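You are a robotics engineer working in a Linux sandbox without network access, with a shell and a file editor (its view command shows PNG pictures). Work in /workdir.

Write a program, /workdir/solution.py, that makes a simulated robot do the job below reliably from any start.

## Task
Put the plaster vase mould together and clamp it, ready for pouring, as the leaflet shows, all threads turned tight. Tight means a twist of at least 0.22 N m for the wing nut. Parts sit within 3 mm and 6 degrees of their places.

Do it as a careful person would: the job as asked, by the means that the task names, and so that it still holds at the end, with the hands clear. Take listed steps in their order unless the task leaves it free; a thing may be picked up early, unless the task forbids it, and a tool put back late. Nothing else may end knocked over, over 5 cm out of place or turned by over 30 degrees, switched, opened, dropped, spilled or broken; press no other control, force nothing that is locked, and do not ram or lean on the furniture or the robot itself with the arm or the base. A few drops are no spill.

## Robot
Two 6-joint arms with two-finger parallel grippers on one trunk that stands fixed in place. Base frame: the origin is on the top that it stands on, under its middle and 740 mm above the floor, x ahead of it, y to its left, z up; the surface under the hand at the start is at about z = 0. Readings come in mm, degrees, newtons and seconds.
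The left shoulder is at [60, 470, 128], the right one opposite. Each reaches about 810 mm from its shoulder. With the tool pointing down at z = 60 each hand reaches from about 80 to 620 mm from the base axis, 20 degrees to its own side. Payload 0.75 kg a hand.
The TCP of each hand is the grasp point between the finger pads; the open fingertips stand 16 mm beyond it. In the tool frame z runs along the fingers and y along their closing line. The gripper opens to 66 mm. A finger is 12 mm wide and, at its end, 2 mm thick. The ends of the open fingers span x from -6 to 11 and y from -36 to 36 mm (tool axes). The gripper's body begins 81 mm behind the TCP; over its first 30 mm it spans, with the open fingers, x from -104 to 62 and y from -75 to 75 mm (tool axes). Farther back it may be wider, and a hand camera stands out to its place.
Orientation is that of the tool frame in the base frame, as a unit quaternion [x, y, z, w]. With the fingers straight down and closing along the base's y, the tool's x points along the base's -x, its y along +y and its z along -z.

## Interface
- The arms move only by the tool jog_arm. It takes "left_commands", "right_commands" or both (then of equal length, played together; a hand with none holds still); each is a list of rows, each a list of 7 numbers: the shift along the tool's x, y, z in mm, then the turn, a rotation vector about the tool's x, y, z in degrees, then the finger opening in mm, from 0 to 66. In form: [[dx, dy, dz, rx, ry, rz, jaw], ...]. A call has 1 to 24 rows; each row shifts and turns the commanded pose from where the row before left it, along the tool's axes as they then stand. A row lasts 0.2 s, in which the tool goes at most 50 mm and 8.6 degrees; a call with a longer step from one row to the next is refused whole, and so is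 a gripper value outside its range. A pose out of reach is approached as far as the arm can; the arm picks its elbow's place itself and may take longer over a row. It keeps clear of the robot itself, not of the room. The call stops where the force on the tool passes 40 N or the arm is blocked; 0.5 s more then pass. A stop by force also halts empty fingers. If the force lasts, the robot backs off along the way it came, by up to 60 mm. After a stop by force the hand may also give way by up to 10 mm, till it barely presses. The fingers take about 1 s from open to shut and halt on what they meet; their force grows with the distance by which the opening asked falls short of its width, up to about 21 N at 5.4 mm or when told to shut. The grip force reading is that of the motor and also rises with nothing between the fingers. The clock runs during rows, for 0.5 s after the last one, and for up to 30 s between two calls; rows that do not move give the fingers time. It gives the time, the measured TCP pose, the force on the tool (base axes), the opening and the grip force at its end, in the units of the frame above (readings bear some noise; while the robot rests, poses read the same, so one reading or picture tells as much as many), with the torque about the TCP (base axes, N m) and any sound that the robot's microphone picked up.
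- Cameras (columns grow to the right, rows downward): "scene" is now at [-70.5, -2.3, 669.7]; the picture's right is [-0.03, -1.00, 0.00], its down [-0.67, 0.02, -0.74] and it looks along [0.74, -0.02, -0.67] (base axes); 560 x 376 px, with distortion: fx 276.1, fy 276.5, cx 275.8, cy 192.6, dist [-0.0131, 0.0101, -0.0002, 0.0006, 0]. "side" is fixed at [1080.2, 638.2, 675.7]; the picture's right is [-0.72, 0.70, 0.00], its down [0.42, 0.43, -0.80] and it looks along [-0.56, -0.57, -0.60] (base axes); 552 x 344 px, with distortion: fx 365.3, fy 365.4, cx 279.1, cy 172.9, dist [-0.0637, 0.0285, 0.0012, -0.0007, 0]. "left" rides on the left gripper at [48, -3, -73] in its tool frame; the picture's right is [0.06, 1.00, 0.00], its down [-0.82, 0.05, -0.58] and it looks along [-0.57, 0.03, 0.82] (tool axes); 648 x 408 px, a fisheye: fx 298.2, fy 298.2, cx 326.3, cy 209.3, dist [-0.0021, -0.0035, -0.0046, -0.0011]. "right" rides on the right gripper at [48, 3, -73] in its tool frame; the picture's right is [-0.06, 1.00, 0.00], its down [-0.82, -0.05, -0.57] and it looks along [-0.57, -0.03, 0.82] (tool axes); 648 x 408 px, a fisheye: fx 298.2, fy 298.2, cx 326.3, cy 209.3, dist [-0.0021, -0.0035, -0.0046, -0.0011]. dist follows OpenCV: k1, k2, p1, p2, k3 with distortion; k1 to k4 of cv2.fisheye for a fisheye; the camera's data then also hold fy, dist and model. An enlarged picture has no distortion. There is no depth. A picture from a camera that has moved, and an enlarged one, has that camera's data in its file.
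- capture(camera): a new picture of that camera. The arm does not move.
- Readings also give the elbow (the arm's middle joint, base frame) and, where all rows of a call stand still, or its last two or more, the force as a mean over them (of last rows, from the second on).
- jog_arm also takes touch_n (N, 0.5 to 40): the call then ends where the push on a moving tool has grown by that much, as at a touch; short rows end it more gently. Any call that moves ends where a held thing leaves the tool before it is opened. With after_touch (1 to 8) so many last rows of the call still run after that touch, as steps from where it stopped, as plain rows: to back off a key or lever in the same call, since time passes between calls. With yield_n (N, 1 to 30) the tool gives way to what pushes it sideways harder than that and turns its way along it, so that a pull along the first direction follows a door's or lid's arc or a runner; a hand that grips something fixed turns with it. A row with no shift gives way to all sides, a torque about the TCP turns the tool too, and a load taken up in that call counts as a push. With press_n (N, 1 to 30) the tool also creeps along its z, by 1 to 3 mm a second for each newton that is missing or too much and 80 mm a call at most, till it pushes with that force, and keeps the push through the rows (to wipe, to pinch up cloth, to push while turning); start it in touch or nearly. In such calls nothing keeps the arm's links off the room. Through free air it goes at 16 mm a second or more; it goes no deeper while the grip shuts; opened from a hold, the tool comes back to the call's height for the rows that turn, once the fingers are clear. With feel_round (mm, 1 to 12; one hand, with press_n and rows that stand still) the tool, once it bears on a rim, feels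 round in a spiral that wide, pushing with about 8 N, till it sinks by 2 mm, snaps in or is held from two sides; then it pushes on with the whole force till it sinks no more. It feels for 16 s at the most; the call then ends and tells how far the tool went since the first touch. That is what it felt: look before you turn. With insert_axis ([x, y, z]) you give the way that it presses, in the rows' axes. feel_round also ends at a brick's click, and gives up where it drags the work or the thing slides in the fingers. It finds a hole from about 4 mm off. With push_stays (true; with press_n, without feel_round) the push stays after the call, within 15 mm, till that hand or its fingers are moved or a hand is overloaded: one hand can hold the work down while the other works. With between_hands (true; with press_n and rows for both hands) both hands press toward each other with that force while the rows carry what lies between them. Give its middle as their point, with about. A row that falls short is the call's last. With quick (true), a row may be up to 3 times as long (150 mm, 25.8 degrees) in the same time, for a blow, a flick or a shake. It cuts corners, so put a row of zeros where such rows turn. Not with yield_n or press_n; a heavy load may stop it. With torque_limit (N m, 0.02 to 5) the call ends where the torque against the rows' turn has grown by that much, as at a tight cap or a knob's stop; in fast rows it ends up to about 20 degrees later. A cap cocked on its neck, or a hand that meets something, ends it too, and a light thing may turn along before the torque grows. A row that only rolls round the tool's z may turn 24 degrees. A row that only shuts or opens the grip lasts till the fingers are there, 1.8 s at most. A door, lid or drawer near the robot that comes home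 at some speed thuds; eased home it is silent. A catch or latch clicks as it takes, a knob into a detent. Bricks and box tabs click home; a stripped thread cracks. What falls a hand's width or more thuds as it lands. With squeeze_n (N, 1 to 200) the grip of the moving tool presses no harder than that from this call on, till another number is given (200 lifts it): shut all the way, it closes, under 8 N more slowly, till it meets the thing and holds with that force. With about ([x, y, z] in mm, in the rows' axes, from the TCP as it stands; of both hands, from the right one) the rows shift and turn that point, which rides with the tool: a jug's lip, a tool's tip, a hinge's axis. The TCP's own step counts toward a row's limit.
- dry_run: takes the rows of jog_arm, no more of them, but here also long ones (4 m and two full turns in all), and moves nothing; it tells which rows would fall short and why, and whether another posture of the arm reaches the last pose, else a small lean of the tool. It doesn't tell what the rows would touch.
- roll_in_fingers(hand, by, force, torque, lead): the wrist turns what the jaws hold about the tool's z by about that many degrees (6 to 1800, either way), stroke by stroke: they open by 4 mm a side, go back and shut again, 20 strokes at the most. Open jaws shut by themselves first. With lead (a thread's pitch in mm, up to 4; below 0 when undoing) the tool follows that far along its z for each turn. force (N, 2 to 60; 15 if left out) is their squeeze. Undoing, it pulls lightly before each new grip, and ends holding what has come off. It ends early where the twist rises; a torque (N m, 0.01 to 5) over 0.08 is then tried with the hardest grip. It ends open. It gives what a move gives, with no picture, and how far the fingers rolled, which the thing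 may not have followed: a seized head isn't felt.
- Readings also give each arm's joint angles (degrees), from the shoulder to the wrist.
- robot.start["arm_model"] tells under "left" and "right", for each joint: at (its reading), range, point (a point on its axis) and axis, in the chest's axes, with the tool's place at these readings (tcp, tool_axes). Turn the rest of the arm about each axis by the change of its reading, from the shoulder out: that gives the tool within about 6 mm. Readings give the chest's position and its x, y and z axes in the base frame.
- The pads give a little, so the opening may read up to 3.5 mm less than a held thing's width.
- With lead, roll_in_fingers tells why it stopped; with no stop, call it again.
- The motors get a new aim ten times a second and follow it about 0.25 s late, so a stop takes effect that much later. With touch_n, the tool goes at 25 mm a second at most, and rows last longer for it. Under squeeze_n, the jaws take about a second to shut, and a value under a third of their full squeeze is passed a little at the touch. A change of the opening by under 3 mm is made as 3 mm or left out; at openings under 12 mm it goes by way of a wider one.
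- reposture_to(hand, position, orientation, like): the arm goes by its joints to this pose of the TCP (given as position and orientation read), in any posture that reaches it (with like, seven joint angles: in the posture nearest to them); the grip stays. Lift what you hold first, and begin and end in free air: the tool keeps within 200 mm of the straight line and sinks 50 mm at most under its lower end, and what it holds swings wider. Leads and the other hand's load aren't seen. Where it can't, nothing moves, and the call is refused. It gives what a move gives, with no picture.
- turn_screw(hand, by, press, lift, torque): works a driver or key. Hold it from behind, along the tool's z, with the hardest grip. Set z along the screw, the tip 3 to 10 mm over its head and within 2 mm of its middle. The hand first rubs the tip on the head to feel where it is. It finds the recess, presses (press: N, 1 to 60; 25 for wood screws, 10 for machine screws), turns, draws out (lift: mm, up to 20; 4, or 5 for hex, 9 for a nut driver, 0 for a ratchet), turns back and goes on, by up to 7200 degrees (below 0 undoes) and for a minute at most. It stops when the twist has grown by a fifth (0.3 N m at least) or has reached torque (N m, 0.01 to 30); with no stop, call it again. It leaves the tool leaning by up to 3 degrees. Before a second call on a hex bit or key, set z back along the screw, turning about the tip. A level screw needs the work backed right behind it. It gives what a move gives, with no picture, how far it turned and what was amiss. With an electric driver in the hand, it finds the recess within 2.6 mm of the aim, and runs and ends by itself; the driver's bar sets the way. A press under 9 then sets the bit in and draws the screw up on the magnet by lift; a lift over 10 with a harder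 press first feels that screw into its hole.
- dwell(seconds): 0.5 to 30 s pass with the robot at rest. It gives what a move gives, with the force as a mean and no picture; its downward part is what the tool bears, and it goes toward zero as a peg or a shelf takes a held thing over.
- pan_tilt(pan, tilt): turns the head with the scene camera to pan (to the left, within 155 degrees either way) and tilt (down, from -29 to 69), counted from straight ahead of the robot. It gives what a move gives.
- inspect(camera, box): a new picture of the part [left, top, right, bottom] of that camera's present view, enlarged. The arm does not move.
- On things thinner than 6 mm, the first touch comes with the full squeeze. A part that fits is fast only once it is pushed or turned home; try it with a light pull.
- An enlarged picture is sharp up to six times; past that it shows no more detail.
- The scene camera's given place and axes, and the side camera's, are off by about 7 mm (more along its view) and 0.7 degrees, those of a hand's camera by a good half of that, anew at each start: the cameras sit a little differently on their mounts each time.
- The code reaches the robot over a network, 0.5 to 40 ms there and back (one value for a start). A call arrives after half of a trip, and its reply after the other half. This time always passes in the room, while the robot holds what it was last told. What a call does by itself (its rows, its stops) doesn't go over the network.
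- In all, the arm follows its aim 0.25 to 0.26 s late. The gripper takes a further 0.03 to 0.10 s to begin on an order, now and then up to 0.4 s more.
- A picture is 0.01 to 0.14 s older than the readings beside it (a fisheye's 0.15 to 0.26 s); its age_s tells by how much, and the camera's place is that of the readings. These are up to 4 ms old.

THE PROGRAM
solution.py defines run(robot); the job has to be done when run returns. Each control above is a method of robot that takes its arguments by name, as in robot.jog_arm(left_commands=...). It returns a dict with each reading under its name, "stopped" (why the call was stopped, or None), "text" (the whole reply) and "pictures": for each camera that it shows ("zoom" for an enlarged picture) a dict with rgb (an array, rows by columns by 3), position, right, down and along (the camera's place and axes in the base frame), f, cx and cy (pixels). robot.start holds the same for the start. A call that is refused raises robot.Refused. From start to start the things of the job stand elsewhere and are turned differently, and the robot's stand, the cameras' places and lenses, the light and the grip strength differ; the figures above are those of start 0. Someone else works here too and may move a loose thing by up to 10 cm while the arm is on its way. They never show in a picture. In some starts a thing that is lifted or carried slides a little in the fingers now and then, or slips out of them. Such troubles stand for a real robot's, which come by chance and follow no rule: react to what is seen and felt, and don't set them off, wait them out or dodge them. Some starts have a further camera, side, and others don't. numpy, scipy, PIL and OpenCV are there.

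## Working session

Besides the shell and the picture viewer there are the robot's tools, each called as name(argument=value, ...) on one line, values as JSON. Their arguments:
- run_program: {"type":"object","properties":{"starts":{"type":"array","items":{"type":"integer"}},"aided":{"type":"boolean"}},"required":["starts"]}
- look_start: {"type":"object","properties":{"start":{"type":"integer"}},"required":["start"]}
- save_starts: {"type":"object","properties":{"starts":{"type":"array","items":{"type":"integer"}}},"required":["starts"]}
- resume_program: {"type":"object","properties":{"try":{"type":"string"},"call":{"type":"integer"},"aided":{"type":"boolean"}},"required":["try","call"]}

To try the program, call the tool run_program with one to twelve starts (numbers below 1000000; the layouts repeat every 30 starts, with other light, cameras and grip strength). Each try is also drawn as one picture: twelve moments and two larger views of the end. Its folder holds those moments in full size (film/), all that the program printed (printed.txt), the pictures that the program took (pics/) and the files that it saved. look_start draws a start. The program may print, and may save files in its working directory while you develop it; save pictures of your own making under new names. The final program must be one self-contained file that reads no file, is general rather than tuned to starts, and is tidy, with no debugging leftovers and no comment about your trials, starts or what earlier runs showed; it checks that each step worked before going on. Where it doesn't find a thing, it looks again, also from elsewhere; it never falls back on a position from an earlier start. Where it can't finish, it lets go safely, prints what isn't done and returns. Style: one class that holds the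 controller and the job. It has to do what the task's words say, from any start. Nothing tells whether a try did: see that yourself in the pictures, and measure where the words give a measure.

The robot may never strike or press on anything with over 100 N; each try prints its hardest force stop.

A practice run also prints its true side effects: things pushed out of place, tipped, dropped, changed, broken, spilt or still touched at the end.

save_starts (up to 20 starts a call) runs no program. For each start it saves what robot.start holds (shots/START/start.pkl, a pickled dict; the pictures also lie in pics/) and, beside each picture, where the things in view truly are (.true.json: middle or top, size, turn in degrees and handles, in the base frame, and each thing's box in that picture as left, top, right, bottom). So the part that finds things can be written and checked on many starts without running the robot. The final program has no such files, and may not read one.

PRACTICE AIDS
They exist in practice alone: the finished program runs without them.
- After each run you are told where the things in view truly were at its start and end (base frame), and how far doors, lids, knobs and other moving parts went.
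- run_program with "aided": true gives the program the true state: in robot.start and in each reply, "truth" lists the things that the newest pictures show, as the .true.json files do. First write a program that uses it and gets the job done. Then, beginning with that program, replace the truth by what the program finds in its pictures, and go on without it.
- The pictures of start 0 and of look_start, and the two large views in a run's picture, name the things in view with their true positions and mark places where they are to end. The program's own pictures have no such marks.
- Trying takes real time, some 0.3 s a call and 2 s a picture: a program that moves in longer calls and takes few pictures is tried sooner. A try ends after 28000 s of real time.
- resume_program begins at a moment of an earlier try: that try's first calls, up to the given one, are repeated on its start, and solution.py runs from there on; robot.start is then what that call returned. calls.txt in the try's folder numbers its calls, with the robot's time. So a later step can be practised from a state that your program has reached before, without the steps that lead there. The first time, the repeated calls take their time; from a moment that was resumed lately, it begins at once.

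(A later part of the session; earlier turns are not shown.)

```bash
cd /workdir; cat src/55_plan.py src/57_calibration.py
```

```text
# ---------------------------------------------------------------- planning

MOVE_COST, STAND_OFF = 5.0, 55.0
HAND_OUTLINE = (lambda points: points[ConvexHull(points).vertices])(np.vstack([TIPS[0], KNUCKLES[0], PALM]))
# A lying nut may be set down lying on a wing, or tipped so little that it falls upright.
NUT_LYING = [rot("x", np.pi / 2) @ rot("z", rad(a)) for a in (-18, 18)]
NUT_TIPPED = [rot(radial(a), rad(27)) for a in (-45, 0, 45)]
# The tool may come at a slant to a grip; the thing then rights itself as the fingers shut.
SLANT_ANGLES = np.array([(0, 0, 0), *[(a, 0, 0) for a in (-24, -12, 12, 24)], (0, 0, -15), (0, 0, 15)])
SLANTS = np.array([nudged(pose(None, PADS), np.r_[0, 0, 0, rad(angles)]) @ pose(None, -PADS) for angles in SLANT_ANGLES])
SLANT_SIZES = norm(SLANT_ANGLES, axis=1)


def free_places(kind, board, ground, pitch=45, margin=16, ways=()):
    """Poses in which a thing can be set down on the board, clear of everything else, and the one in which each comes to rest."""
    grid = apply(board, [(x, y, 0) for x in np.arange(-135, 136, pitch) for y in np.arange(-360, 361, pitch)])
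    step = 30 if kind == "nut" else 20
    turned = [rot("z", rad(a)) for a in range(0, max(PERIOD[kind], 1), step)]
    rests, standing = list(range(len(turned))), len(turned)
    for R in ways:
        for k, a in enumerate(range(0, 360, step)):
            rests.append(k % standing if R[2, 2] > 0.7 else len(turned))
            turned.append(rot("z", rad(a)) @ R)
    turned = [resting(kind, R, np.zeros(3), BOARD_TOP) for R in turned]
    poses = np.array([shifted(T, spot * (1, 1, 0)) for spot in grid for T in turned])
    rests = np.add.outer(np.arange(len(grid)) * len(turned), rests).ravel()
    points = spread_over(poses, SPARSE[kind])
    free = np.all(np.abs(apply(inv(board), points)[..., :2]) < BOARD_HALF - 12, axis=(1, 2))
    free &= ground[margin][cells(points)].max(1) < BOARD_TOP + 1
    free &= free[rests]
    return Record(poses=poses[free], rests=np.cumsum(free)[rests[free]] - 1, lift=30, seats=False)


def reach_costs(arm, tools, floors, lifts):
    """The cost of going to each tool pose and away from it, if nothing but the floor were in the way."""
    cost = strain(arm, tools)
    able = np.isfinite(cost)
    if not able.any():
        return cost
    tools, floors, lifts = tools[able], *(np.broadcast_to(v[:, None], able.shape)[able] for v in (floors, lifts))
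    blocked = (tools[:, 2, :3] @ HAND_OUTLINE.T).min(1) + tools[:, 2, 3] < floors - 2
    close = norm(tools[:, :2, 3] - SHOULDER[arm.hand][:2], axis=1) < 330
    blocked[close] |= norm(spread_over(tools[close], HAND_OUTLINE)[..., :2] - SHOULDER[arm.hand][:2], axis=2).min(1) < 95
    high = tools.copy()
    high[:, 2, 3] += lifts
    back = backed(tools, STAND_OFF)
    cost[able] += (np.where(blocked, np.inf, 0) + 0.5 * strain(arm, within_reach(arm, back))
                   + np.maximum(span_of(arm, high) - FULL_SPAN, 0) ** 2 / 40 + np.maximum(span_of(arm, back) - FULL_SPAN, 0) / 10)
    return cost


def room_costs(arm, tools, openings, ground):
    """The cost of coming close to things at each tool pose and on the way there."""
    return np.max([arm_crowding(arm, true_joints(arm, within_reach(arm, backed(tools, back))), openings, ground)
                   for back in (0, 20, STAND_OFF)], axis=0)


def seating_costs(arm, kind, seat, tools, widths, ground):
    """The cost of coming close to things with shut fingers on the way into a seat."""
    return np.max([arm_crowding(arm, true_joints(arm, within_reach(arm, pose(None, seat[:3, :3] @ shift) @ tools)), widths, ground)
                   for shift in (*APPROACH[kind], (0, 0, 0))], axis=0)


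def taking_costs(arm, tools, openings, ground):
    """The cost of taking a thing with each of some tool poses, and the slant that suits each."""
    tools = tools @ SLANTS[:, None]
    cost = reach_costs(arm, tools, np.zeros(len(tools)), np.full(len(tools), 30)) + (SLANT_SIZES[:, None] / 10) ** 1.5
    if (able := np.isfinite(cost)).any():
        cost[able] += room_costs(arm, tools[able], np.minimum(openings + SLANT_SIZES[:, None] / 4, 66)[able], ground)
    return cost.min(0), cost.argmin(0)


def cheapest_moves(arms, kind, start, goals, stops, ground, held):
    """The first of the cheapest series of moves that takes a thing from its start to a goal, by way of some stops.

    goals holds poses, the lift that is needed over them and whether they are seats in the mould.
    held is the arm that has the thing already, if any. The room round a pose is only checked once a series leads over it.
    """
    grips = GRIPS[kind]
    if held:
        grips = Record(**{name: np.array([*values, getattr(held.grip, name)]) for name, values in vars(grips).items()})
    poses, first = np.array([start, *goals.poses, *stops.poses]), len(goals.poses) + 1
    tools, rests = poses[:, None] @ grips.tool, np.r_[:first, first + stops.rests]
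    if held:  # a fingertip may touch the board a little before the thing does
        tools[first:, -1, 2, 3] += 3
    lifts = np.where(np.arange(len(poses)) < first, goals.lift, 30)
    cost = np.stack([reach_costs(arm, tools, np.full(len(poses), BOARD_TOP), lifts) for arm in arms], axis=1)
    slants, bearable = np.zeros(cost.shape[1:], int), np.full(len(grips.tool), 2.0)
    if held:
        cost[0], bearable[-1] = np.inf, 6
        cost[0, [arm is held for arm in arms].index(True), -1] = 0
    else:
        cost[0], slants[:] = zip(*[taking_costs(arm, tools[0], grips.opening, ground) for arm in arms])
    cost += grips.cost / 2
    cost[:, :, :len(GRIPS[kind].tool)] += [arm.mishaps[kind] for arm in arms]
    if goals.seats:
        cost[1:first, :, ~grips.seats] = np.inf
    cost, unchecked = cost.reshape(len(poses), -1).astype(np.float32), np.arange(len(poses)) > 0
    for _ in range(500):
        rest = np.where(np.arange(len(poses)) < first, 0, np.inf).astype(np.float32)
        rest[0], doubt = np.inf, np.float32(0.6) * unchecked
        for _ in range(3):
            onward = (cost + (rest + doubt)[:, None]).min(0)
            rest[first:] = (cost[first:] + onward).min(1)[stops.rests] + MOVE_COST
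        totals = cost + (rest + doubt)[:, None]
        onward, route, ways = totals.min(0), [0], []
        if np.isinf((cost[0] + onward).min()):
            return None
        while not ways or route[-1] >= first:
            ways.append((cost[route[-1]] + onward).argmin())
            route += [landing := totals[:, ways[-1]].argmin(), rests[landing]]
        if not unchecked[route].any():
            hand, k = divmod(ways[0], len(grips.tool))
            grip = one_of(grips, k)
            grip.opening = min(grip.opening + SLANT_SIZES[slants[hand, k]] / 4, 66)
            return Record(arm=arms[hand], family=kind, grip=grip, approach=grip.tool @ SLANTS[slants[hand, k]], target=poses[route[1]],
                          rest=poses[route[2]], count=len(ways), cost=(cost[0] + onward).min())
        for i in {i for i in route if unchecked[i]}:
            unchecked[i] = False
            for arm, row in zip(arms, cost[i].reshape(len(arms), -1)):
                if (able := np.isfinite(row)).any():
                    row[able] += room_costs(arm, tools[i, able], grips.opening[able], ground)
                    if goals.seats and i < first:
                        near = seating_costs(arm, kind, poses[i], tools[i, able], grips.width[able], ground)
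                        row[able] += np.where(near < bearable[able], near, np.inf)
    return None


def next_move(arms, kind, start, goals, ground, board, held=None):
    """The next move of a thing: straight to a goal if that is easy, or else by way of the board."""
    move = cheapest_moves(arms, kind, start, goals, Record(poses=[], rests=np.zeros(0, int)), ground, held)
    ways = NUT_LYING + NUT_TIPPED if kind == "nut" and (held or lean_of(start) > 0.5) else ()
    for pitch, margin in ((67.5, 16), (33.75, 8)) if ways else ((45, 16), (22.5, 8)):
        if move is None or (move.cost > MOVE_COST + 3 and margin > 8):
            move = cheapest_moves(arms, kind, start, goals, free_places(kind, board, ground, pitch, margin, ways), ground, held) or move
    return move


def seats_for(kind, base, seated):
    """The poses in which a part of this kind may go into the mould next."""
    taken = [thing.pose for thing in seated if thing.kind == kind]
    height, angles, lift = SEAT[kind]
    if kind == "side" and len(taken) < 3:  # the slot towards the robot stays open, as the fingers need its room beside the rods
        towards = (0, 200 * np.sign(base[1, 3]), 0) - base[:3, 3]
        angles = (0, 180, 270 if towards @ base[:3, 1] > 0 else 90)
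    poses = [base @ yawed(rad(a), (x, 0, height)) for a in angles for x in ((-ROD_X, ROD_X) if kind == "nut" else (0,))]
    middle = lambda T: apply(T, MESH[kind].middle)
    gaps = np.array([min([norm(middle(T) - middle(other)) for other in taken], default=45) for T in poses])
    poses = [T for T, gap in zip(poses, gaps) if 20 < gap < (58 if kind == "side" else 200)]
    return Record(poses=poses, lift=lift, seats=True)


def rod_strain(arms, bases):
    """How far bases (an array of x, y, yaw) are from where one hand can work on each rod and both on the mould."""
    shoulders = np.array([apply(arm.stand, SHOULDER[arm.hand])[:2] for arm in arms])
    along = np.c_[np.cos(bases[:, 2]), np.sin(bases[:, 2])]
    reach = lambda shift: np.array([norm((bases[:, :2] + k * shift)[:, None] - shoulders, axis=2) for k in (-1, 1)])
    rods, wrists, middle = reach(ROD_X * along).min(2), reach(162 * along[:, ::-1] * (1, -1)).min(0), reach(0)[0]
    beyond = np.maximum(rods - 535, 0).sum(0) + np.maximum(wrists - 560, 0).sum(1) + np.maximum(middle - 630, 0).sum(1)
    return beyond, np.maximum(middle - 560, 0).sum(1) / 40


def dragged(bases, rods, ways, length):
    """Where bases get to when one of their rods (1 or -1) is drawn along a way; the plate follows like a trailer."""
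    heading = lambda angle: np.c_[np.cos(angle), np.sin(angle)]
    front = bases[:, 2] + np.pi * (rods < 0)
    after = ways + 2 * np.arctan(np.tan(wrapped(front - ways) / 2) * np.exp(-length / TRAIL))
    return np.c_[bases[:, :2] + ROD_X * (heading(front) - heading(after)) + length * heading(ways), after - np.pi * (rods < 0)]


def covered(bases, points, margin):
    """Which of the points each of the bases covers with its plate."""
    away = points[:, :2] - bases[:, None, :2]
    cos, sin = np.cos(bases[:, 2:]), np.sin(bases[:, 2:])
    return ((np.abs(away[..., 0] * cos + away[..., 1] * sin) < 100 + margin)
            & (np.abs(away[..., 1] * cos - away[..., 0] * sin) < 65 + margin))


def plan_drag(arms, base, board, things):
    """The first pull of the cheapest way to bring the base within reach, the room it needs and what is in that way."""
    outlines = [apply(thing.pose, SPARSE[thing.kind]) for thing in things]
    outlines = [np.unique(np.round(points[points[:, 2] < 60, :2] / 8), axis=0) * 8 for points in outlines]
    prices = np.array([6.0 if thing.kind in COUNT else 100.0 for thing in things])
    corners = np.array([(x, y, 0) for x in (-100, 100) for y in (-65, 65)])
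    here = np.array([[*base[:2, 3], yaw_of(base)]])
    margins = [next((m for m in (10, 5, 0) if not covered(here, points, m).any()), -8) for points in outlines]
    beam, best = [Record(at=here[0], cost=0.0, hits=np.zeros(len(things), bool), pulls=[], trail=[])], None
    while beam and len(beam[0].pulls) < 4:
        source, rods, ways = (v.ravel() for v in np.meshgrid(range(len(beam)), (-1, 1), rad(np.arange(0, 360, 15))))
        starts, hits, options = np.array([s.at for s in beam])[source], np.array([s.hits for s in beam])[source], []
        trail, astray = [], np.zeros(len(source), bool)
        pushing = np.maximum(-rods * np.cos(ways - starts[:, 2]), 0)
        for length in range(20, 161, 20):
            at = dragged(starts, rods, ways, length)
            trail.append(at)
            hits = hits | np.array([covered(at, points, margin).any(1) for points, margin in zip(outlines, margins)]).T
            plate = apply(inv(board), spread_over(turns(2, at[:, 2]), corners) + np.c_[at[:, :2], 0 * ways][:, None])
            astray |= np.any(np.abs(plate[..., :2]) > BOARD_HALF + 25, axis=(1, 2))
            overhang = np.maximum(np.abs(plate[..., :2]) - BOARD_HALF + 5, 0).max((1, 2))
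            cost = np.array([s.cost for s in beam])[source] + 3 + length * (0.01 + 0.02 * pushing)
            beyond, awkward = rod_strain(arms, at)
            merit = cost + hits @ prices + 0.15 * (beyond + 8 * (beyond > 0)) + awkward + overhang / 4 + 1e3 * astray
            for k in np.argsort(merit)[:30]:
                before = beam[source[k]]
                options.append(Record(at=at[k], cost=cost[k], hits=hits[k], merit=merit[k], done=rod_strain(arms, at[[k]])[0] == 0,
                                      pulls=[*before.pulls, (rods[k], ways[k], length)], trail=[*before.trail, *[t[k] for t in trail]]))
        options.sort(key=lambda option: option.merit)
        best = min([option for option in options if option.done][:1] + ([best] if best else []), key=lambda option: option.merit, default=None)
        beam = list({tuple(np.round(o.at / (20, 20, 0.2))): o for o in options[::-1] if not o.done}.values())
        beam = sorted(beam, key=lambda option: option.merit)[:40]
    return best


def grip_along(arms, family, poses, grounds, extra):
    """The hand and the grip of a family that suit a thing best all along a series of its poses.

    grounds holds the room round the first of these poses or round more of them; extra adds to each grip's cost.
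    """
    grips, options = GRIPS[family], []
    tools, zeros = np.array(poses)[:, None] @ grips.tool, np.zeros(len(poses))
    for arm in arms:
        cost = 1.5 * reach_costs(arm, tools, zeros, zeros).mean(0) + grips.cost + arm.mishaps[family] + extra
        if (able := np.isfinite(cost)).any():
            cost[able] += np.max([room_costs(arm, stage[able], grips.opening[able], ground) for stage, ground in zip(tools, grounds)], axis=0)
            grip = one_of(grips, cost.argmin())
            options.append(Record(arm=arm, family=family, grip=grip, approach=grip.tool, cost=cost.min()))
    return min([option for option in options if np.isfinite(option.cost)], key=lambda option: option.cost, default=None)


def grip_for_pull(arms, base, rod, shift, ground):
    """The grip on one of the base's rods that suits a pull best."""
    tools = GRIPS["base"].tool
    extra = np.where(tools[:, 0, 3] * rod > 0, 3 - 3 * ((base @ tools)[:, :3, 1] @ unit(shift)) ** 2, np.inf)
    return grip_along(arms, "base", [shifted(base, shift * part) for part in (0, 0.5, 1)], [ground], extra)


def rising(side, board):
    """The poses through which a lying side goes when its stud is lifted straight up."""
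    stud, axis = pose(None, apply(side, (35, 0, SIDE_HEIGHT))), unit(np.cross(side[:3, 2], UP))
    poses = [stud @ pose(rot(axis, angle)) @ inv(stud) @ side for angle in np.linspace(0, lean_of(side) - rad(8), 8)]
    floor = floor_under(board, stud[:3, 3])
    return [side, *[raised(T, floor + 1 - apply(T, MESH["side"].points)[:, 2].min()) for T in poses[1:]]]


# ---------------------------------------------------------------- calibration

# How far off these may be: the joints' zeros, the arm's stand, and the turn of the hand's camera about the fingertips.
ERROR_SPREAD = np.r_[rad([2, 2, 2, 2.5, 2.5, 2.5]), 12, 10, 6, rad([0.5, 0.5, 1.5, 0.5, 0.5, 0.5])]
SIGHT_NOISE = np.diag(np.r_[0.8, 0.8, 0.8, rad([0.3, 0.3, 0.2])] ** 2)


def with_errors(arm, errors):
    """The calibration of an arm that has these errors."""
    tips, level = pose(None, (3, 0, 12)), pose(None, SHOULDER[arm.hand])
    return Record(hand=arm.hand, zeros=errors[:6], stand=nudged(level, errors[6:12]) @ inv(level),
                  mount=nudged(tips, np.r_[0, 0, 0, errors[12:]]) @ inv(tips) @ arm.plain_mount)


def camera_at(arm, q):
    return true_links(arm, q)[2] @ arm.mount


def sight_error(arm, errors, q, seen, base):
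    """How far from its place the base appears when the camera sees it so, and how that changes with the errors."""
    miss = lambda e: offset(camera_at(with_errors(arm, e), q) @ seen, base)
    here = miss(errors)
    return here, np.array([(miss(errors + 0.01 * e) - here) * 100 for e in np.diag(ERROR_SPREAD)]).T / ERROR_SPREAD


def solve_errors(arm, sightings, base):
    """The errors that explain the sightings of the base best, and their covariance."""
    errors = np.zeros(len(ERROR_SPREAD))
    for _ in range(4):
        certainty = np.diag(ERROR_SPREAD ** -2)
        pull = certainty @ errors
        for q, seen, noise in sightings:
            miss, J = sight_error(arm, errors, q, seen, base)
            weighted = np.linalg.solve(noise, J).T
            certainty, pull = certainty + weighted @ J, pull + weighted @ miss
        errors = errors - np.linalg.solve(certainty, pull)
    return errors, np.linalg.inv(certainty)


def viewpoints(arm, point, distances, ground, count=40):
    """Easy postures, well above everything, from which the hand's camera looks at a point."""
    random = np.random.default_rng(0)
    rolls, leans = turns(2, random.uniform(-np.pi, np.pi, 3000)), Rotation.from_rotvec(random.normal(0, (0.45, 0.45, 0), (3000, 3)))
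    tools = pose(DOWNWARD) @ rolls
    tools[:, :3, :3] = leans.as_matrix() @ tools[:, :3, :3]
    aims = apply(arm.mount, np.outer(random.uniform(*distances, 3000), (0, -0.15, 1)))
    tools[:, :3, 3] = point - np.einsum("nij,nj->ni", tools[:, :3, :3], aims)
    tools = tools[strain(arm, tools) < 2.5]
    q = true_joints(arm, tools)
    clear = crowding(ground, spread_over(tools, np.vstack([TIPS[0], PALM])), (36, 45, 1)) + arm_crowding(arm, q, 60, ground) == 0
    return q[clear][:count]
```

```bash
cd /workdir; cat src/60_job.py
```

```text
# ---------------------------------------------------------------- the job

class Trouble(Exception):
    """A step has not gone as it should."""


class MouldJob:
    """Drives the two arms and puts the mould together."""

    DEAD_BAND = rad([0.32, 0.7, 0.45, 0.14, 0.15, 0.36])
    NOTICEABLE = rad([0.035, 0.035, 0.045, 0.1, 0.08, 0.2])
    BETWEEN_WINGS, CLEAR_OF_WINGS, STROKE_END, TIGHT = 26.0, 54.0, rad(125), 0.42
    PATIENCE = 8
    ORDER = ["side"] * 4 + ["hoop", "collar", "yoke", "nut", "nut", "funnel"]

    def __init__(self, robot):
        self.robot = robot
        self.arms = [Record(hand=hand, zeros=np.zeros(6), stand=np.eye(4), errors=None, load=None, grip=None, jaw=60.0,
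                            way=np.zeros(6), drift=np.zeros(6), mount=None, mishaps={kind: 0 * GRIPS[kind].cost for kind in GRIPS})
                     for hand in HANDS]
        self.lenses = {name: Record(f=picture["f"], centre=np.array([picture["cx"], picture["cy"]]), size=np.array(picture["rgb"].shape[1::-1]))
                       for name, picture in robot.start["pictures"].items()}
        self.fixtures, self.loose, self.seated = [], [], []
        self.board = self.base = self.scene = self.attempt = None
        self.note(robot.start)

    # ------------------------------------------------------------ moving

    def note(self, reply):
        for arm in self.arms:
            if arm.hand + "_position" in reply:
                arm.q, arm.opening = read_joints(reply, arm.hand), reply[arm.hand + "_opening"]
                arm.moment = np.array(reply[arm.hand + "_moment"])
        return reply

    def call(self, control, **arguments):
        return self.note(getattr(self.robot, control)(**arguments))

    def tool(self, arm):
        return true_links(arm, arm.q)[2]

    def take_charge(self, arm):
        """Makes the arm's present pose its commanded one."""
        arm.aim = tool_at(arm.hand, arm.q)
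        self.call("reposture_to", hand=arm.hand, position=arm.aim[:3, 3].tolist(),
                  orientation=Rotation.from_matrix(arm.aim[:3, :3]).as_quat().tolist())
        arm.wanted, arm.way = arm.q.copy(), np.zeros(6)

    def rows_to(self, arm, q):
        """Rows that bring the soft joints to rest at q: each is led by its friction and held up against its sag."""
        moving = np.abs(q - arm.wanted) > self.NOTICEABLE
        arm.way[moving], arm.wanted[moving] = np.sign(q - arm.wanted)[moving], q[moving]
        aim = tool_at(arm.hand, arm.wanted - sag(arm.hand, arm.wanted) + arm.drift + arm.way * self.DEAD_BAND)
        poses = [between(arm.aim, aim, part) for part in np.linspace(0, 1, steps_between(arm.aim, aim, 48, 8.4) + 1)]
        steps, arm.aim = [inv(a) @ b for a, b in zip(poses, poses[1:])], aim
        return [[*step[:3, 3].tolist(), *np.degrees(rotvec(step[:3, :3])).tolist(), arm.jaw] for step in steps]

    def jog(self, arm, rows, **options):
        """Plays rows; gives the reason if they were stopped."""
        for k in range(0, len(rows), 24):
            stopped = self.call("jog_arm", **{arm.hand + "_commands": rows[k:k + 24]}, **options)["stopped"]
            if stopped:
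                arm.aim, arm.wanted, arm.way = tool_at(arm.hand, arm.q), arm.q.copy(), np.zeros(6)
                return stopped
        return None

    def follow(self, arm, path, free=True):
        """Goes through postures. In free air, what is missing at the end corrects the lead of the joints that moved."""
        start = arm.wanted.copy()
        stopped = self.jog(arm, [row for q in [*path, path[-1]] for row in self.rows_to(arm, q)])
        if stopped:
            raise Trouble(f"the {arm.hand} arm was stopped: {stopped}")
        if free:
            short = np.clip(arm.wanted - arm.q, -0.02, 0.02) * (arm.wanted != start)
            arm.drift, arm.wanted = arm.drift + 0.5 * short, arm.wanted - short

    def glide(self, arm, *goals, stride=8, free=True):
        """Takes the tool along straight lines."""
        path, here = [arm.wanted], true_links(arm, arm.wanted)[2]
        for goal in goals:
            path, here = [*path, *line(arm, here, goal, path[-1], stride)], goal
        self.follow(arm, path[1:], free)

    def settle(self, arm, goal, within=1.0, point=PADS):
        """Comes to a pose in stages, each of which corrects the one before, till a point of the tool is there."""
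        first = true_links(arm, arm.wanted)[2]
        for part in (0.5, 0.8, 1, 1, 1, 1, 1):
            self.glide(arm, between(first, goal, part), stride=6)
            if part == 1 and norm((apply(self.tool(arm), point) - apply(goal, point)) * (1, 1, 0.5)) < within:
                break

    def press(self, arm, goal, depth, sway):
        """Lowers the tool to a pose and leans on it; a swaying part finds its seat."""
        circles = [(sway * np.sin(part * np.pi) * np.array([np.cos(angle), np.sin(angle), 0]) - UP * depth * min(0.4 + part, 1))
                   for part, angle in zip(np.linspace(0, 1, 17), np.arange(17) * np.pi / 3)]
        self.glide(arm, *[shifted(goal, shift) for shift in circles], stride=3.5, free=False)

    def travel(self, arm, goal):
        """Takes the tool over everything to a pose."""
        self.follow(arm, route(arm, within_reach(arm, goal), self.ground(arm.load), 0 if arm.errors is not None else 30))

    def set_jaw(self, arm, opening, **options):
        arm.jaw = float(opening)
        self.jog(arm, [[0, 0, 0, 0, 0, 0, arm.jaw]] * 2, **options)

    def roll(self, arm, angle, step, **options):
        """Turns the wrist alone, by at most step degrees a row; tells whether a torque ended that."""
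        count, end = int(abs(angle) / rad(step)) + 1, arm.wanted[5] + angle
        arm.aim, arm.wanted[5] = arm.aim @ yawed(angle), end
        rows = [[0, 0, 0, 0, 0, float(np.degrees(angle)) / count, arm.jaw]] * count + [[0, 0, 0, 0, 0, 0, arm.jaw]] * 2
        stopped = self.jog(arm, rows, **options)
        if stopped and "left the tool" in stopped:  # the fingers have merely come off the wings
            self.relax(arm)
            return self.roll(arm, end - arm.wanted[5], step, **options)
        if stopped and "torque" not in stopped:
            raise Trouble(f"the {arm.hand} arm was stopped: {stopped}")
        return bool(stopped)

    def relax(self, arm):
        """Stops pushing: holds the arm where it is."""
        arm.wanted, arm.way = arm.q.copy(), np.zeros(6)
        self.follow(arm, [arm.wanted.copy()], free=False)

    def park(self, arm):
        """Takes an arm out of the head camera's view."""
        goal = pointing(arm.hand, np.array([300, np.sign(SHOULDER[arm.hand][1]) * 640, 230]))
        if norm(tool_at(arm.hand, arm.q)[:3, 3] - goal[:3, 3]) > 60:
            if self.board is None:
                self.follow(arm, np.linspace(arm.q, joints_for(arm.hand, goal), 20)[1:])
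            else:
                self.travel(arm, goal)

    def make_way(self, arm):
        """Parks the other arm."""
        self.park(next(other for other in self.arms if other is not arm))

    # ------------------------------------------------------------ looking

    def things(self, *without):
        every = [*self.fixtures, *([self.base] if self.base else []), *self.seated, *self.loose]
        return [thing for thing in every if not any(thing is other for other in without)]

    def ground(self, *without):
        return terrain(self.things(*without))

    def bodies(self, *without):
        """What may hide a thing."""
        return [(MESH[thing.kind], thing.pose) for thing in self.things(*without) if thing.kind != "board"]

    def mould(self):
        """The mesh of the base with the parts that sit firmly on it."""
        return mesh(*[placed(inv(self.base.pose) @ thing.pose, (MESH[thing.kind].points, MESH[thing.kind].faces))
                      for thing in (self.base, *[part for part in self.seated if part.tight])])

    def keep_up(self, seen):
        """Takes over the pose in which the base was seen, if it has moved."""
        if norm(offset(seen, self.base.pose) * (1, 1, 0, 0, 0, 100)) > 2.5:
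            change = yawed(yaw_of(seen), (*seen[:2, 3], self.base.pose[2, 3])) @ inv(self.base.pose)
            for thing in (self.base, *self.seated):
                thing.pose = change @ thing.pose

    def overview(self):
        """The table as the head's camera sees it, put together from enlarged pictures."""
        for arm in self.arms:
            self.park(arm)
        if self.scene is None:
            self.call("pan_tilt", pan=0, tilt=52)
            whole = view_of(self.call("capture", camera="scene")["pictures"]["scene"])
            corners = project(whole, np.array([(x, y, z) for x in (170, 680) for y in (-570, 560) for z in (0, 90)]))
            low, high, tile = np.maximum(corners.min(0), 0), np.minimum(corners.max(0), whole.size), np.array([140, 94])
            xs, ys = map(np.linspace, low, high - tile, np.ceil((high - low - 6) / (tile - 6)).astype(int))
            self.scene = Record(pose=whole.pose, boxes=[[int(x), int(y), int(x + tile[0]), int(y + tile[1])] for x in xs for y in ys])
        view = view_of(stitched([self.call("inspect", camera="scene", box=box)["pictures"]["zoom"] for box in self.scene.boxes]))
        view.pose = self.scene.pose
        view.grey = np.median(view.rgb[patch(view, (330, -280, 11), (580, 280, 12)) > 0], axis=0)
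        return view

    def find_fixtures(self, view):
        """Finds the board, which also levels the camera, and the leaflet."""
        guesses = [yawed(0, (455, y, 0)) for y in range(-150, 151, 50)]
        board = wide_fit(view, "board", guesses, (20, 20, 12, 0.02, 0.02, 0.03)).pose
        lever = np.eye(6)
        lever[:3, 3:] = np.cross(np.eye(3), board[:3, 3] - view.pose[:3, 3]).T
        doubt, H = np.diag(np.square([7, 7, 7, 0.012, 0.012, 0.012])), lever[2:5]
        tilt = offset(yawed(yaw_of(board), (*board[:2, 3], 0)), board)[2:5]
        camera = nudged(view.pose, doubt @ H.T @ np.linalg.solve(H @ doubt @ H.T + np.diag(np.square([0.3, 5e-4, 5e-4])), tilt))
        board = camera @ inv(view.pose) @ board
        view.pose = self.scene.pose = camera
        self.board = yawed(yaw_of(board), (*board[:2, 3], 0))
        guesses = [yawed(rad(a), (x, y, 0)) for a in (-3, 0, 3) for x in range(140, 201, 10) for y in range(-180, 181, 60)]
        leaflet = wide_fit(view, "leaflet", guesses, (10, 20, 0.5, 0.002, 0.002, 0.03)).pose
        self.fixtures = [Record(kind="board", pose=self.board), Record(kind="fittings", pose=self.board), Record(kind="leaflet", pose=leaflet)]

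    def follow_board(self, view):
        """Keeps up with the board, which creeps when the base is drawn over it."""
        found = wide_fit(view, "board", [self.board], (10, 10, 0.5, 0.002, 0.002, 0.02)).pose
        change = yawed(yaw_of(found), (*found[:2, 3], 0)) @ inv(self.board)
        self.board = change @ self.board
        for thing in [*self.fixtures[:2], *self.loose]:
            thing.pose = change @ thing.pose

    def missing(self, kind):
        return COUNT[kind] - sum(thing.kind == kind for thing in self.things())

    def forget(self, thing):
        self.loose, self.seated = ([other for other in things if other is not thing] for things in (self.loose, self.seated))

    def find_missing(self, view):
        """Adds the things that a view shows and that aren't known yet."""
        for kind in filter(self.missing, COUNT):
            others = self.bodies(*[self.fixtures[1]] * (kind in ("yoke", "funnel")))
            for T in search(view, kind, self.missing(kind), self.board, others):
                thing = Record(kind=kind, pose=grounded(view.pose[:3, 3], kind, T, self.board))
                if kind == "base":
                    self.base = thing
                else:
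                    self.loose.append(thing)

    def follow_mould(self, view):
        """Keeps up with the mould, should it have been moved."""
        others = self.bodies(self.base, *self.seated)
        found = track(view, self.mould(), self.base.pose, (3, 3, 0.5, 0.003, 0.003, 0.03), others, 600)
        if found.score < SEEN:
            guesses = [self.base.pose @ yawed(rad(a), (0, y, 0)) for a in range(-48, 49, 8) for y in (-60, 0, 60)]
            small = around(view, self.base.pose[:3, 3], 260, 0.8)
            found = max([found] + [track(view, self.mould(), T, (8, 8, 0.5, 0.003, 0.003, 0.1), others, 600)
                                   for T in slide(small, self.mould(), guesses, 100, others, 6)], key=lambda found: found.score)
        if found.score > NEAR_SEEN:
            self.keep_up(found.pose)
        elif not self.seated:
            self.base = None

    def survey(self, dragged=False):
        """Brings the places of all things up to date from the head's camera."""
        view = self.overview()
        if self.board is None:
            self.find_fixtures(view)
        elif dragged:
            self.follow_board(view)
        if self.base:
            self.follow_mould(view)
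        for thing in list(self.loose):
            found = locate(view, thing.kind, [thing.pose], 8, self.bodies(thing, self.fixtures[1]), 0.1, 1)
            if found.score < SEEN and found.share > 0.25:
                self.forget(thing)
            elif found.score > SEEN and norm(offset(found.pose, thing.pose)[:3]) > 8:
                thing.pose = grounded(view.pose[:3, 3], thing.kind, found.pose, self.board)
        self.find_missing(view)

    def look_around(self):
        """Looks with the hands' cameras for what the head's camera doesn't show."""
        spots = [apply(self.board, (x, y, BOARD_TOP)) for x in (110, -90) for y in (-330, -110, 110, 330)]
        for spot in sorted(spots, key=lambda spot: norm(spot - self.base.pose[:3, 3] - (100, 0, 0))):
            arm = min(self.arms, key=lambda arm: norm(SHOULDER[arm.hand] - spot))
            postures = viewpoints(arm, spot, (280, 360), self.ground())
            if len(postures) and any(map(self.missing, COUNT)):
                self.make_way(arm)
                arm.jaw = 66.0
                self.travel(arm, true_links(arm, min(postures, key=lambda q: camera_at(arm, q)[2, 2]))[2])
                self.call("dwell", seconds=0.5)
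                view = self.look(arm, spot + arc(170, 0, rad(np.arange(0, 360, 45))))
                view.grey = np.median(view.rgb[silhouette(view, MESH["board"], self.board) > silhouette(view, *view.blockers[0])], axis=0)
                self.find_missing(view)

    def look(self, arm, points):
        """A picture of some points from the hand's camera."""
        camera, lens = camera_at(arm, arm.q), self.lenses[arm.hand]
        seen = apply(inv(camera), points)
        pixels = lens.centre + lens.f * unit(seen[:, :2]) * np.arctan2(norm(seen[:, :2], axis=1), seen[:, 2])[:, None]
        most = np.minimum(lens.f * np.array([0.8, 0.64]), lens.size / 2 - 8)
        low, high = np.clip([pixels.min(0) - 12, pixels.max(0) + 12], lens.centre - most, lens.centre + most)
        half = np.clip((high - low) / 2, lens.f * np.arctan(65 / norm(seen, axis=1).mean()), most)
        middle = np.clip((low + high) / 2, lens.centre - most + half, lens.centre + most - half)
        low, high = middle - half, middle + half
        view = view_of(self.call("inspect", camera=arm.hand, box=np.r_[low, high].astype(int).tolist())["pictures"]["zoom"])
        view.pose, view.blockers = camera, [(hand_mesh(arm.opening), self.tool(arm))]
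        return view

    def look_at(self, arm, thing, margin):
        corners = np.array([(x, y, 0) for x in (-margin, margin) for y in (-margin, margin)])
        return self.look(arm, (apply(thing.pose, MESH[thing.kind].points)[:, None] + corners).reshape(-1, 3))

    def measure_mount(self, arm):
        """Finds where the hand's camera sits, from how it sees the fingers."""
        self.set_jaw(arm, 40)
        lens = self.lenses[arm.hand]
        box = np.r_[lens.centre - lens.f * np.array([0.59, 0.27]), lens.centre + lens.f * np.array([0.59, 0.48])]
        view = view_of(self.call("inspect", camera=arm.hand, box=box.astype(int).tolist())["pictures"]["zoom"])
        view.pose = inv(tool_at(arm.hand, arm.q)) @ view.pose
        fingers = fingers_mesh(arm.opening)
        guesses = slide(around(view, np.zeros(3), 45, 2), fingers, [raised(np.eye(4), z) for z in range(-12, 13, 4)], 20, keep=3)
        best = max((fit([view], fingers, T, (8, 8, 10, 0.002, 0.002, 0.006), spans=(30, 20, 12, 8, 5, 3), prior=np.eye(4))
                    for T in guesses), key=lambda found: found.score)
        arm.mount = arm.plain_mount = inv(best.pose) @ view.pose if best.score > SEEN else view.pose

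    def calibrate(self, arm):
        """Learns the errors of an arm's readings by looking at the base from the most telling postures."""
        if arm.mount is None:
            self.measure_mount(arm)
        base, sightings, arm.jaw = self.base.pose, [], 66.0
        errors, doubt = solve_errors(arm, sightings, base)
        options = list(viewpoints(arm, apply(base, (0, 0, 45)), (230, 360), self.ground()))

        def news(q):
            J = sight_error(arm, errors, q, inv(camera_at(arm, q)) @ base, base)[1]
            return np.linalg.slogdet(SIGHT_NOISE + J @ doubt @ J.T)[1] - 0.15 * np.abs(q - arm.q).sum()

        for _ in range(min(9, len(options))):
            self.travel(arm, true_links(arm, options.pop(np.argmax([news(q) for q in options])))[2])
            self.call("dwell", seconds=0.5)
            reach = (50, 30, 15)[min(len(sightings), 2)]
            view = self.look_at(arm, self.base, 0.6 * reach)
            guesses = [raised(base, z * reach) @ yawed(rad(a)) for z in (-0.4, 0, 0.4) for a in (-5, 0, 5)]
            found = locate(view, "base", guesses, reach, self.bodies(self.base), 0.1, 5)
            if found.score > SEEN:
                sightings.append((arm.q, inv(view.pose) @ found.pose, np.linalg.inv(found.certainty) + SIGHT_NOISE))
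                errors, doubt = solve_errors(arm, sightings, base)
                vars(arm).update(vars(with_errors(arm, errors)))
            if len(sightings) == 5:
                arm.errors = errors
                return
        raise Trouble(f"the {arm.hand} hand's camera doesn't find the base")
```

```bash
cd /workdir; cat src/62_handle.py src/64_steps.py src/70_run.py
```

```text
    def find_near(self, arm, thing, reach):
        """Corrects a loose thing's pose from the hand's camera; gives the pose as that camera sees it."""
        view = self.look_at(arm, thing, reach)
        middle = pose(None, apply(thing.pose, MESH[thing.kind].middle))
        nut, turn = thing.kind == "nut", {"nut": 15, "side": 7}.get(thing.kind, 3)
        variants = [thing.pose @ yawed(rad(a)) for a in (-20, 0, 20)] if nut else [raised(thing.pose, z) for z in (-4, 0, 4)]
        guesses = [middle @ yawed(rad(a)) @ inv(middle) @ T for T in variants for a in (-turn, 0, turn)]
        found = locate(view, thing.kind, guesses, reach, self.bodies(thing, self.fixtures[1]), 0.2 if nut else 0.03)
        if found.score < NEAR_SEEN:
            if thing is not self.base:
                self.forget(thing)
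            raise Trouble(f"the {thing.kind} isn't where it was")
        thing.pose = grounded(view.pose[:3, 3], thing.kind, found.pose, self.board)
        return found.pose

    def find_held(self, arm, view):
        """Finds how the thing in a hand lies between the fingers; it may have slid or turned there."""
        thing, tool, body = arm.load, self.tool(arm), MESH[arm.load.kind]
        if not self.grips_something(arm, arm.grip):
            raise Trouble(f"the {thing.kind} has slipped out of the fingers")
        pads, others, expected = tool @ pose(None, PADS), self.bodies(thing), tool @ inv(arm.grip.tool)
        changes = [np.eye(4), raised(np.eye(4), 3), raised(np.eye(4), 6)]
        changes += [pose(rot(axis, rad(sign * turn))) for turn in (9, 18, 30, 45) for sign in (1, -1)
                    for axis in ("yxz" if thing.kind == "nut" else "yx" if turn < 20 else "y")]
        best = Record(pose=expected, score=SEEN if edge_points(view, body, expected, others).share < 0.25 else 0.0)
        for k, change in enumerate(changes):
            found = track(view, body, pads @ change @ inv(pads) @ expected, (3, 3, 3, 0.1, 0.1, 0.1), others)
            found.score *= (found.share > 0.18) * (1 - k / 200)
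            best = max(best, found, key=lambda found: found.score)
            if best.score > (0.68 if thing.kind == "nut" else 0.58):
                break
        if best.score < NEAR_SEEN:
            raise Trouble(f"the {thing.kind} isn't seen in the hand")
        thing.pose, arm.grip.tool = best.pose, inv(best.pose) @ tool

    def held_points(self, arm):
        return apply(self.tool(arm) @ inv(arm.grip.tool), MESH[arm.load.kind].points)

    def find_mould(self, view):
        """The base's pose as a hand's camera sees it."""
        spread, whole, known = (4, 4, 3, 0.02, 0.02, 0.03), self.mould(), self.base.pose
        others = self.bodies(self.base, *self.seated)
        starts = [known, track(view, MESH["base"], known, spread, self.bodies(self.base), 600).pose,
                  *slide(view, whole, [known @ yawed(rad(a)) for a in (-2, 0, 2)], 9, others, 2)]
        best = max((fit([view], whole, T, spread, others, (16, 11, 8, 5, 3), known, 600) for T in starts), key=lambda found: found.score)
        if best.score < NEAR_SEEN:
            raise Trouble("the mould isn't where it was")
        self.keep_up(best.pose)
        return best.pose

    def look_over_mould(self, arm, thing):
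        self.call("dwell", seconds=0.5)
        points = self.held_points(arm) if thing is arm.load else apply(thing.pose, MESH[thing.kind].points)
        return self.look(arm, np.vstack([points, apply(self.base.pose, MESH["base"].points)]))

    def check_over_mould(self, arm):
        """Measures the thing in the hand and the mould in one picture; gives the base's pose."""
        view = self.look_over_mould(arm, arm.load)
        self.find_held(arm, view)
        return self.find_mould(view)

    # ------------------------------------------------------------ handling

    def reach_for(self, thing, choose):
        """Brings a hand over a thing, as the move that choose gives asks; gives the move and the tool's pose for the grip."""
        move = None
        for _ in range(4):
            move = move or choose()
            if move is None:
                raise Trouble(f"no hand can take the {thing.kind} where it has to go")
            arm, before = move.arm, thing.pose
            self.make_way(arm)
            arm.jaw, self.attempt = 66.0, (arm, move.family, alike(GRIPS[move.family], move.grip))
            self.travel(arm, backed(thing.pose @ move.approach, STAND_OFF))
            self.call("dwell", seconds=0.5)
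            seen = self.find_near(arm, thing, 20)
            tools, ground = np.array([before, thing.pose]) @ move.approach, self.ground(thing)
            costs = strain(arm, tools) + room_costs(arm, tools, move.grip.opening, ground)
            if not costs[1] < costs[0] + 2.5:
                move = None
            elif norm(offset(tools[1], tools[0]) * (1, 1, 1, 50, 50, 50)) < 20:
                return move, seen @ move.approach
        raise Trouble(f"the {thing.kind} can't be taken")

    @staticmethod
    def grips_something(arm, grip):
        return arm.opening > min(grip.width / 4, 2.5)

    def grasp(self, arm, goal, grip):
        arm.jaw = float(grip.opening)
        self.settle(arm, backed(goal, 20), 2.5)
        self.settle(arm, goal, 1.5)
        self.set_jaw(arm, 0)
        if not self.grips_something(arm, grip) or arm.opening > grip.width + 9:
            self.let_go(arm, grip.opening)
            raise Trouble("the fingers have not closed on the thing")

    def pick(self, thing, goals):
        """Lifts a thing with the hand and the grip that suit its way to the goals."""
        move, goal = self.reach_for(thing, lambda: next_move(self.arms, thing.kind, thing.pose, goals, self.ground(thing), self.board))
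        arm = move.arm
        self.grasp(arm, goal, move.grip)
        arm.load, arm.grip, arm.origin = thing, move.grip, goal
        self.glide(arm, raised(goal, 25), stride=6, free=False)
        self.call("dwell", seconds=0.5)
        self.find_held(arm, self.look(arm, self.held_points(arm)))
        arm.grip.opening = min(max(arm.grip.opening, arm.opening + 10), 66)
        return arm

    def let_go(self, arm, opening, back=STAND_OFF):
        """Eases off, opens the fingers and draws back."""
        self.relax(arm)
        self.set_jaw(arm, opening)
        arm.load = None
        self.glide(arm, backed(self.tool(arm), back))

    def set_down(self, arm, target, rest):
        """Puts what a hand holds on the board in a pose from which it comes to rest in another."""
        thing = arm.load
        self.travel(arm, raised(target, 25) @ arm.grip.tool)
        self.call("dwell", seconds=0.5)
        self.find_held(arm, self.look(arm, self.held_points(arm)))
        self.settle(arm, raised(target, 7) @ arm.grip.tool, 1.5)
        self.glide(arm, raised(target, -3.5) @ arm.grip.tool, stride=3, free=False)
        thing.pose = rest
        self.let_go(arm, arm.grip.opening)

    def start_thread(self, arm, on_rod):
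        """Turns a nut that lies on its rod, pulls lightly and tells whether the thread holds it."""
        turned = [on_rod @ yawed(rad(-a)) for a in range(25, 301, 25)]
        self.glide(arm, *[raised(T, -4) @ arm.grip.tool for T in turned], free=False)
        self.glide(arm, raised(turned[-1], 7) @ arm.grip.tool, stride=3, free=False)
        try:
            base = self.check_over_mould(arm)
        except Trouble:  # in doubt it is left on the rod, where it is looked at again
            return True
        return apply(inv(base), arm.load.pose[:3, 3])[2] < SEAT["nut"][0] + 1.5

    def insert(self, arm, place):
        """Lowers the part in a hand into a place on the base and checks that it is there; a new try makes up for the last one's miss."""
        thing, lead = arm.load, np.zeros(3)
        hover, entry = (place @ pose(None, shift) for shift in APPROACH[thing.kind])
        middle = MESH[thing.kind].middle * (1, 1, 0)
        for sway in (1.5, 2, 3, 4):
            self.travel(arm, self.base.pose @ hover @ arm.grip.tool)
            base = shifted(self.check_over_mould(arm), lead)
            tool, ground = (self.base.pose @ place @ arm.grip.tool)[None], self.ground(thing)
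            if not strain(arm, tool)[0] + seating_costs(arm, thing.kind, self.base.pose @ place, tool, arm.grip.width, ground)[0] < 12:
                raise Trouble(f"the {thing.kind} has turned in the fingers")
            self.settle(arm, base @ entry @ arm.grip.tool, 0.6 if thing.kind in ("nut", "funnel") else 0.9, apply(inv(arm.grip.tool), middle))
            self.press(arm, base @ place @ arm.grip.tool, 4 if thing.kind == "nut" else 7, sway)
            seat = self.check_over_mould(arm) @ place
            if misfit(thing.kind, thing.pose, seat) < 1 and (thing.kind != "nut" or self.start_thread(arm, seat)):
                return
            lead += 0.6 * np.clip(apply(seat, middle) - apply(thing.pose, middle), -3, 3) * (1, 1, 0)
            self.glide(arm, raised(self.tool(arm), hover[2, 3] - place[2, 3]), stride=4)
        raise Trouble(f"the {thing.kind} doesn't go into its seat")

    def seat(self, arm, target):
        """Puts the part in a hand into the mould and checks that it stays there."""
        thing, place = arm.load, inv(self.base.pose) @ target
        if thing.kind == "nut":
            place = place @ yawed(true_joints(arm, target @ arm.grip.tool)[5] + rad(150))
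        self.insert(arm, place)
        if thing.kind == "nut":
            self.let_go(arm, self.CLEAR_OF_WINGS, 5)
        else:
            self.let_go(arm, arm.grip.opening)
            view = self.look_over_mould(arm, thing)
            base = self.find_mould(view)
            found = track(view, MESH[thing.kind], base @ place, (2, 2, 2, 0.04, 0.04, 0.04), self.bodies(thing))
            if found.score < NEAR_SEEN or misfit(thing.kind, found.pose, base @ place) > 1:
                raise Trouble(f"the {thing.kind} doesn't sit right")
        thing.pose, thing.tight, thing.missed = self.base.pose @ place, thing.kind != "nut", False
        self.forget(thing)
        self.seated.append(thing)

    def stroke(self, arm, step):
        """Turns a nut by its wings as far as the wrist goes; tells whether it has become tight."""
        self.set_jaw(arm, self.BETWEEN_WINGS)
        self.roll(arm, rad(4), 3)
        friction, tight = arm.moment[2], False
        while not tight and arm.wanted[5] < self.STROKE_END - rad(5):
            if self.roll(arm, self.STROKE_END - arm.wanted[5], step, torque_limit=0.12):
                for _ in range(8):
                    self.roll(arm, rad(4), 3)
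                    if tight := arm.moment[2] - friction > self.TIGHT:
                        break
        self.roll(arm, rad(-12), 7)
        self.set_jaw(arm, self.CLEAR_OF_WINGS)
        return tight

    def find_on_rod(self, arm, nut):
        """Measures a nut's height and turn on its rod; gives its pose as the hand's camera sees it, and the way left to the yoke."""
        view = self.look_over_mould(arm, nut)
        base, place = self.find_mould(view), inv(self.base.pose) @ nut.pose
        guesses = [base @ raised(place, z) @ yawed(rad(a)) for a in range(0, 180, 10) for z in (0, -2.5)]
        found = locate(view, "nut", guesses, 3, self.bodies(nut), 0.02, 6)
        seen = inv(base) @ found.pose
        if found.score < NEAR_SEEN or norm(seen[:2, 3] - place[:2, 3]) > 2.5:
            if nut.missed:
                self.forget(nut)
            nut.missed = True
            raise Trouble("the nut isn't seen on its rod")
        nut.missed = False
        nut.pose = self.base.pose @ yawed(yaw_of(seen), (*place[:2, 3], seen[2, 3]))
        return base @ inv(self.base.pose) @ nut.pose, seen[2, 3] - YOKE_SEAT - YOKE_HEIGHT

    def tighten(self, nut):
        """Runs a started nut down its rod till it is tight."""
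        def astride(arm, T, near):
            """The tool's pose with a finger on each side of the wings, and the wrist's roll within a quarter turn of near."""
            tool = pose(T[:3, :3] @ DOWNWARD, (*T[:2, 3], T[2, 3] + 21))
            roll = true_joints(arm, tool)[5]
            return tool @ yawed(near + wrapped(roll - near, np.pi) - roll) @ pose(None, (-2, 0, 0))

        arm = min(self.arms, key=lambda arm: strain(arm, astride(arm, nut.pose, 0)[None])[0] + norm(self.tool(arm)[:3, 3] - nut.pose[:3, 3]) / 100)
        if norm(self.tool(arm)[:3, 3] - nut.pose[:3, 3]) > 40:
            self.make_way(arm)
            arm.jaw = self.CLEAR_OF_WINGS
            self.travel(arm, raised(astride(arm, nut.pose, 0), 25))
        tight = False
        for _ in range(8):
            seen, left = self.find_on_rod(arm, nut)
            if tight and left < 2.8:
                nut.tight = True
                return self.glide(arm, backed(self.tool(arm), STAND_OFF))
            if tight:
                raise Trouble("the nut is stuck above the yoke")
            goal = astride(arm, seen, rad(-30))
            self.roll(arm, true_joints(arm, goal)[5] - arm.wanted[5], 22)
            self.settle(arm, goal, 1.2)
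            for k in range(4):
                if k:
                    self.roll(arm, rad(-188), 22)
                if tight := self.stroke(arm, 18 if left - 0.63 * k > 3 else 9):
                    break
        raise Trouble("the nut doesn't become tight")

    # ------------------------------------------------------------ the steps

    def carry(self, thing, goals):
        """Takes a thing to one of the goals, by way of the board if it needs another grip or the other hand."""
        for _ in range(6):
            arm = self.pick(thing, goals)
            move = next_move(self.arms, thing.kind, thing.pose, goals, self.ground(thing), self.board, arm)
            if move is None:
                raise Trouble(f"the {thing.kind} lies badly in the hand")
            if move.count == 1 and goals.seats:
                return self.seat(arm, move.target)
            self.set_down(arm, move.target, move.rest)
            if move.count == 1:
                return None
        raise Trouble(f"the {thing.kind} doesn't come right")

    def stand_up(self, side):
        """Raises a lying side by its stud till it stands."""
        def choose():
            poses, askew = rising(side.pose, self.board), (side.pose @ GRIPS["stud"].tool)[:, 2, 1]
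            return grip_along(self.arms, "stud", poses, [self.ground(side)] * len(poses), 20 * askew ** 2)

        move, goal = self.reach_for(side, choose)
        self.grasp(move.arm, goal, move.grip)
        self.forget(side)
        poses = rising(side.pose, self.board)
        shift = (goal - poses[0] @ move.grip.tool)[:3, 3]
        self.glide(move.arm, *[shifted(T @ move.grip.tool, shift) for T in poses[1:]], stride=4, free=False)
        self.let_go(move.arm, 40)

    def fit_part(self, kind):
        """Takes the handiest loose part of a kind into the mould."""
        goals, parts = seats_for(kind, self.base.pose, self.seated), [thing for thing in self.loose if thing.kind == kind]
        moves = [(move.cost, k) for k, thing in enumerate(parts)
                 if (move := next_move(self.arms, kind, thing.pose, goals, self.ground(thing), self.board))]
        lying = [thing for thing in parts if kind == "side" and lean_of(thing.pose) > rad(60)]
        if moves:
            self.carry(parts[min(moves)[1]], goals)
        elif lying:
            self.stand_up(lying[0])
        else:
            raise Trouble(f"no {kind} is within reach")

    def draw_base(self):
        """Makes one pull that brings the base nearer to the hands, or clears its way."""
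        things = [thing for thing in self.things(self.base) if thing.kind != "board"]
        plan = plan_drag(self.arms, self.base.pose, self.board, things)
        if plan is None:
            raise Trouble("the base can't be brought within reach")
        for thing in [thing for thing, hit in zip(things, plan.hits) if hit and thing.kind in COUNT]:
            trail = [Record(kind="base", pose=yawed(yaw, (x, y, BOARD_TOP))) for x, y, yaw in plan.trail]
            return self.carry(thing, free_places(thing.kind, self.board, terrain(self.things(thing) + trail)))
        rod, way, length = plan.pulls[0]
        shift, askew = radial(np.degrees(way), length + 6), lean_of(self.base.pose) > 0
        move, goal = self.reach_for(self.base, lambda: grip_for_pull(self.arms, self.base.pose, rod, shift, self.ground()))
        self.grasp(move.arm, goal, move.grip)
        self.base = None
        self.glide(move.arm, shifted(goal, shift), stride=7, free=False)
        self.let_go(move.arm, 50)
        self.glide(move.arm, raised(self.tool(move.arm), 30), stride=15)
        self.survey(dragged=True)
        for arm in self.arms if askew else []:
            arm.errors = None

    def advance(self):
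        """Does the next thing that is to be done; tells whether the mould is ready."""
        self.survey()
        if self.base is None:
            raise Trouble("the base isn't in sight")
        for arm in self.arms:
            if arm.errors is None:
                self.make_way(arm)
                self.calibrate(arm)
        if len(self.seated) == len(self.ORDER):
            return True
        kind = self.ORDER[len(self.seated)]
        if self.missing(kind) or (not self.seated and any(map(self.missing, COUNT))):
            self.look_around()
        if not self.seated and rod_strain(self.arms, np.array([[*self.base.pose[:2, 3], yaw_of(self.base.pose)]]))[0] > 8:
            self.draw_base()
            return False
        if all(part.tight for part in self.seated):
            self.fit_part(kind)
        if self.seated and not self.seated[-1].tight:
            self.tighten(self.seated[-1])
        return False

    def free_hands(self):
        """Puts back what the hands hold where they took it, and draws them clear."""
        for arm in self.arms:
            thing = arm.load
            if thing and arm.opening > 1:
                self.travel(arm, raised(arm.origin, 25))
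                self.glide(arm, arm.origin, stride=4, free=False)
                self.let_go(arm, arm.grip.opening)
            elif self.tool(arm)[2, 3] < 200:
                self.let_go(arm, min(max(arm.jaw, arm.opening + 10), 66))
            arm.load = None
            if thing:
                self.forget(thing)

    def work(self):
        """Goes on step by step; after a trouble it frees the hands, looks anew and tries another way."""
        for arm in self.arms:
            self.take_charge(arm)
        troubles, troubled = Counter(), False
        for _ in range(120):
            try:
                if troubled:
                    self.free_hands()
                troubled, self.attempt = False, None
                if troubles[len(self.seated)] >= self.PATIENCE or self.advance():
                    break
            except (Trouble, self.robot.Refused) as trouble:
                print(f"Trouble: {trouble}.")
                troubles[len(self.seated)] += 1
                troubled = True
                if self.attempt:
                    arm, family, grips = self.attempt
                    arm.mishaps[family] += 2 * grips
        left = self.ORDER[sum(part.tight for part in self.seated):]
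        print("Not done: " + ", ".join(left) + "." if left else "The mould is together and clamped.")


def run(robot):
    MouldJob(robot).work()
```

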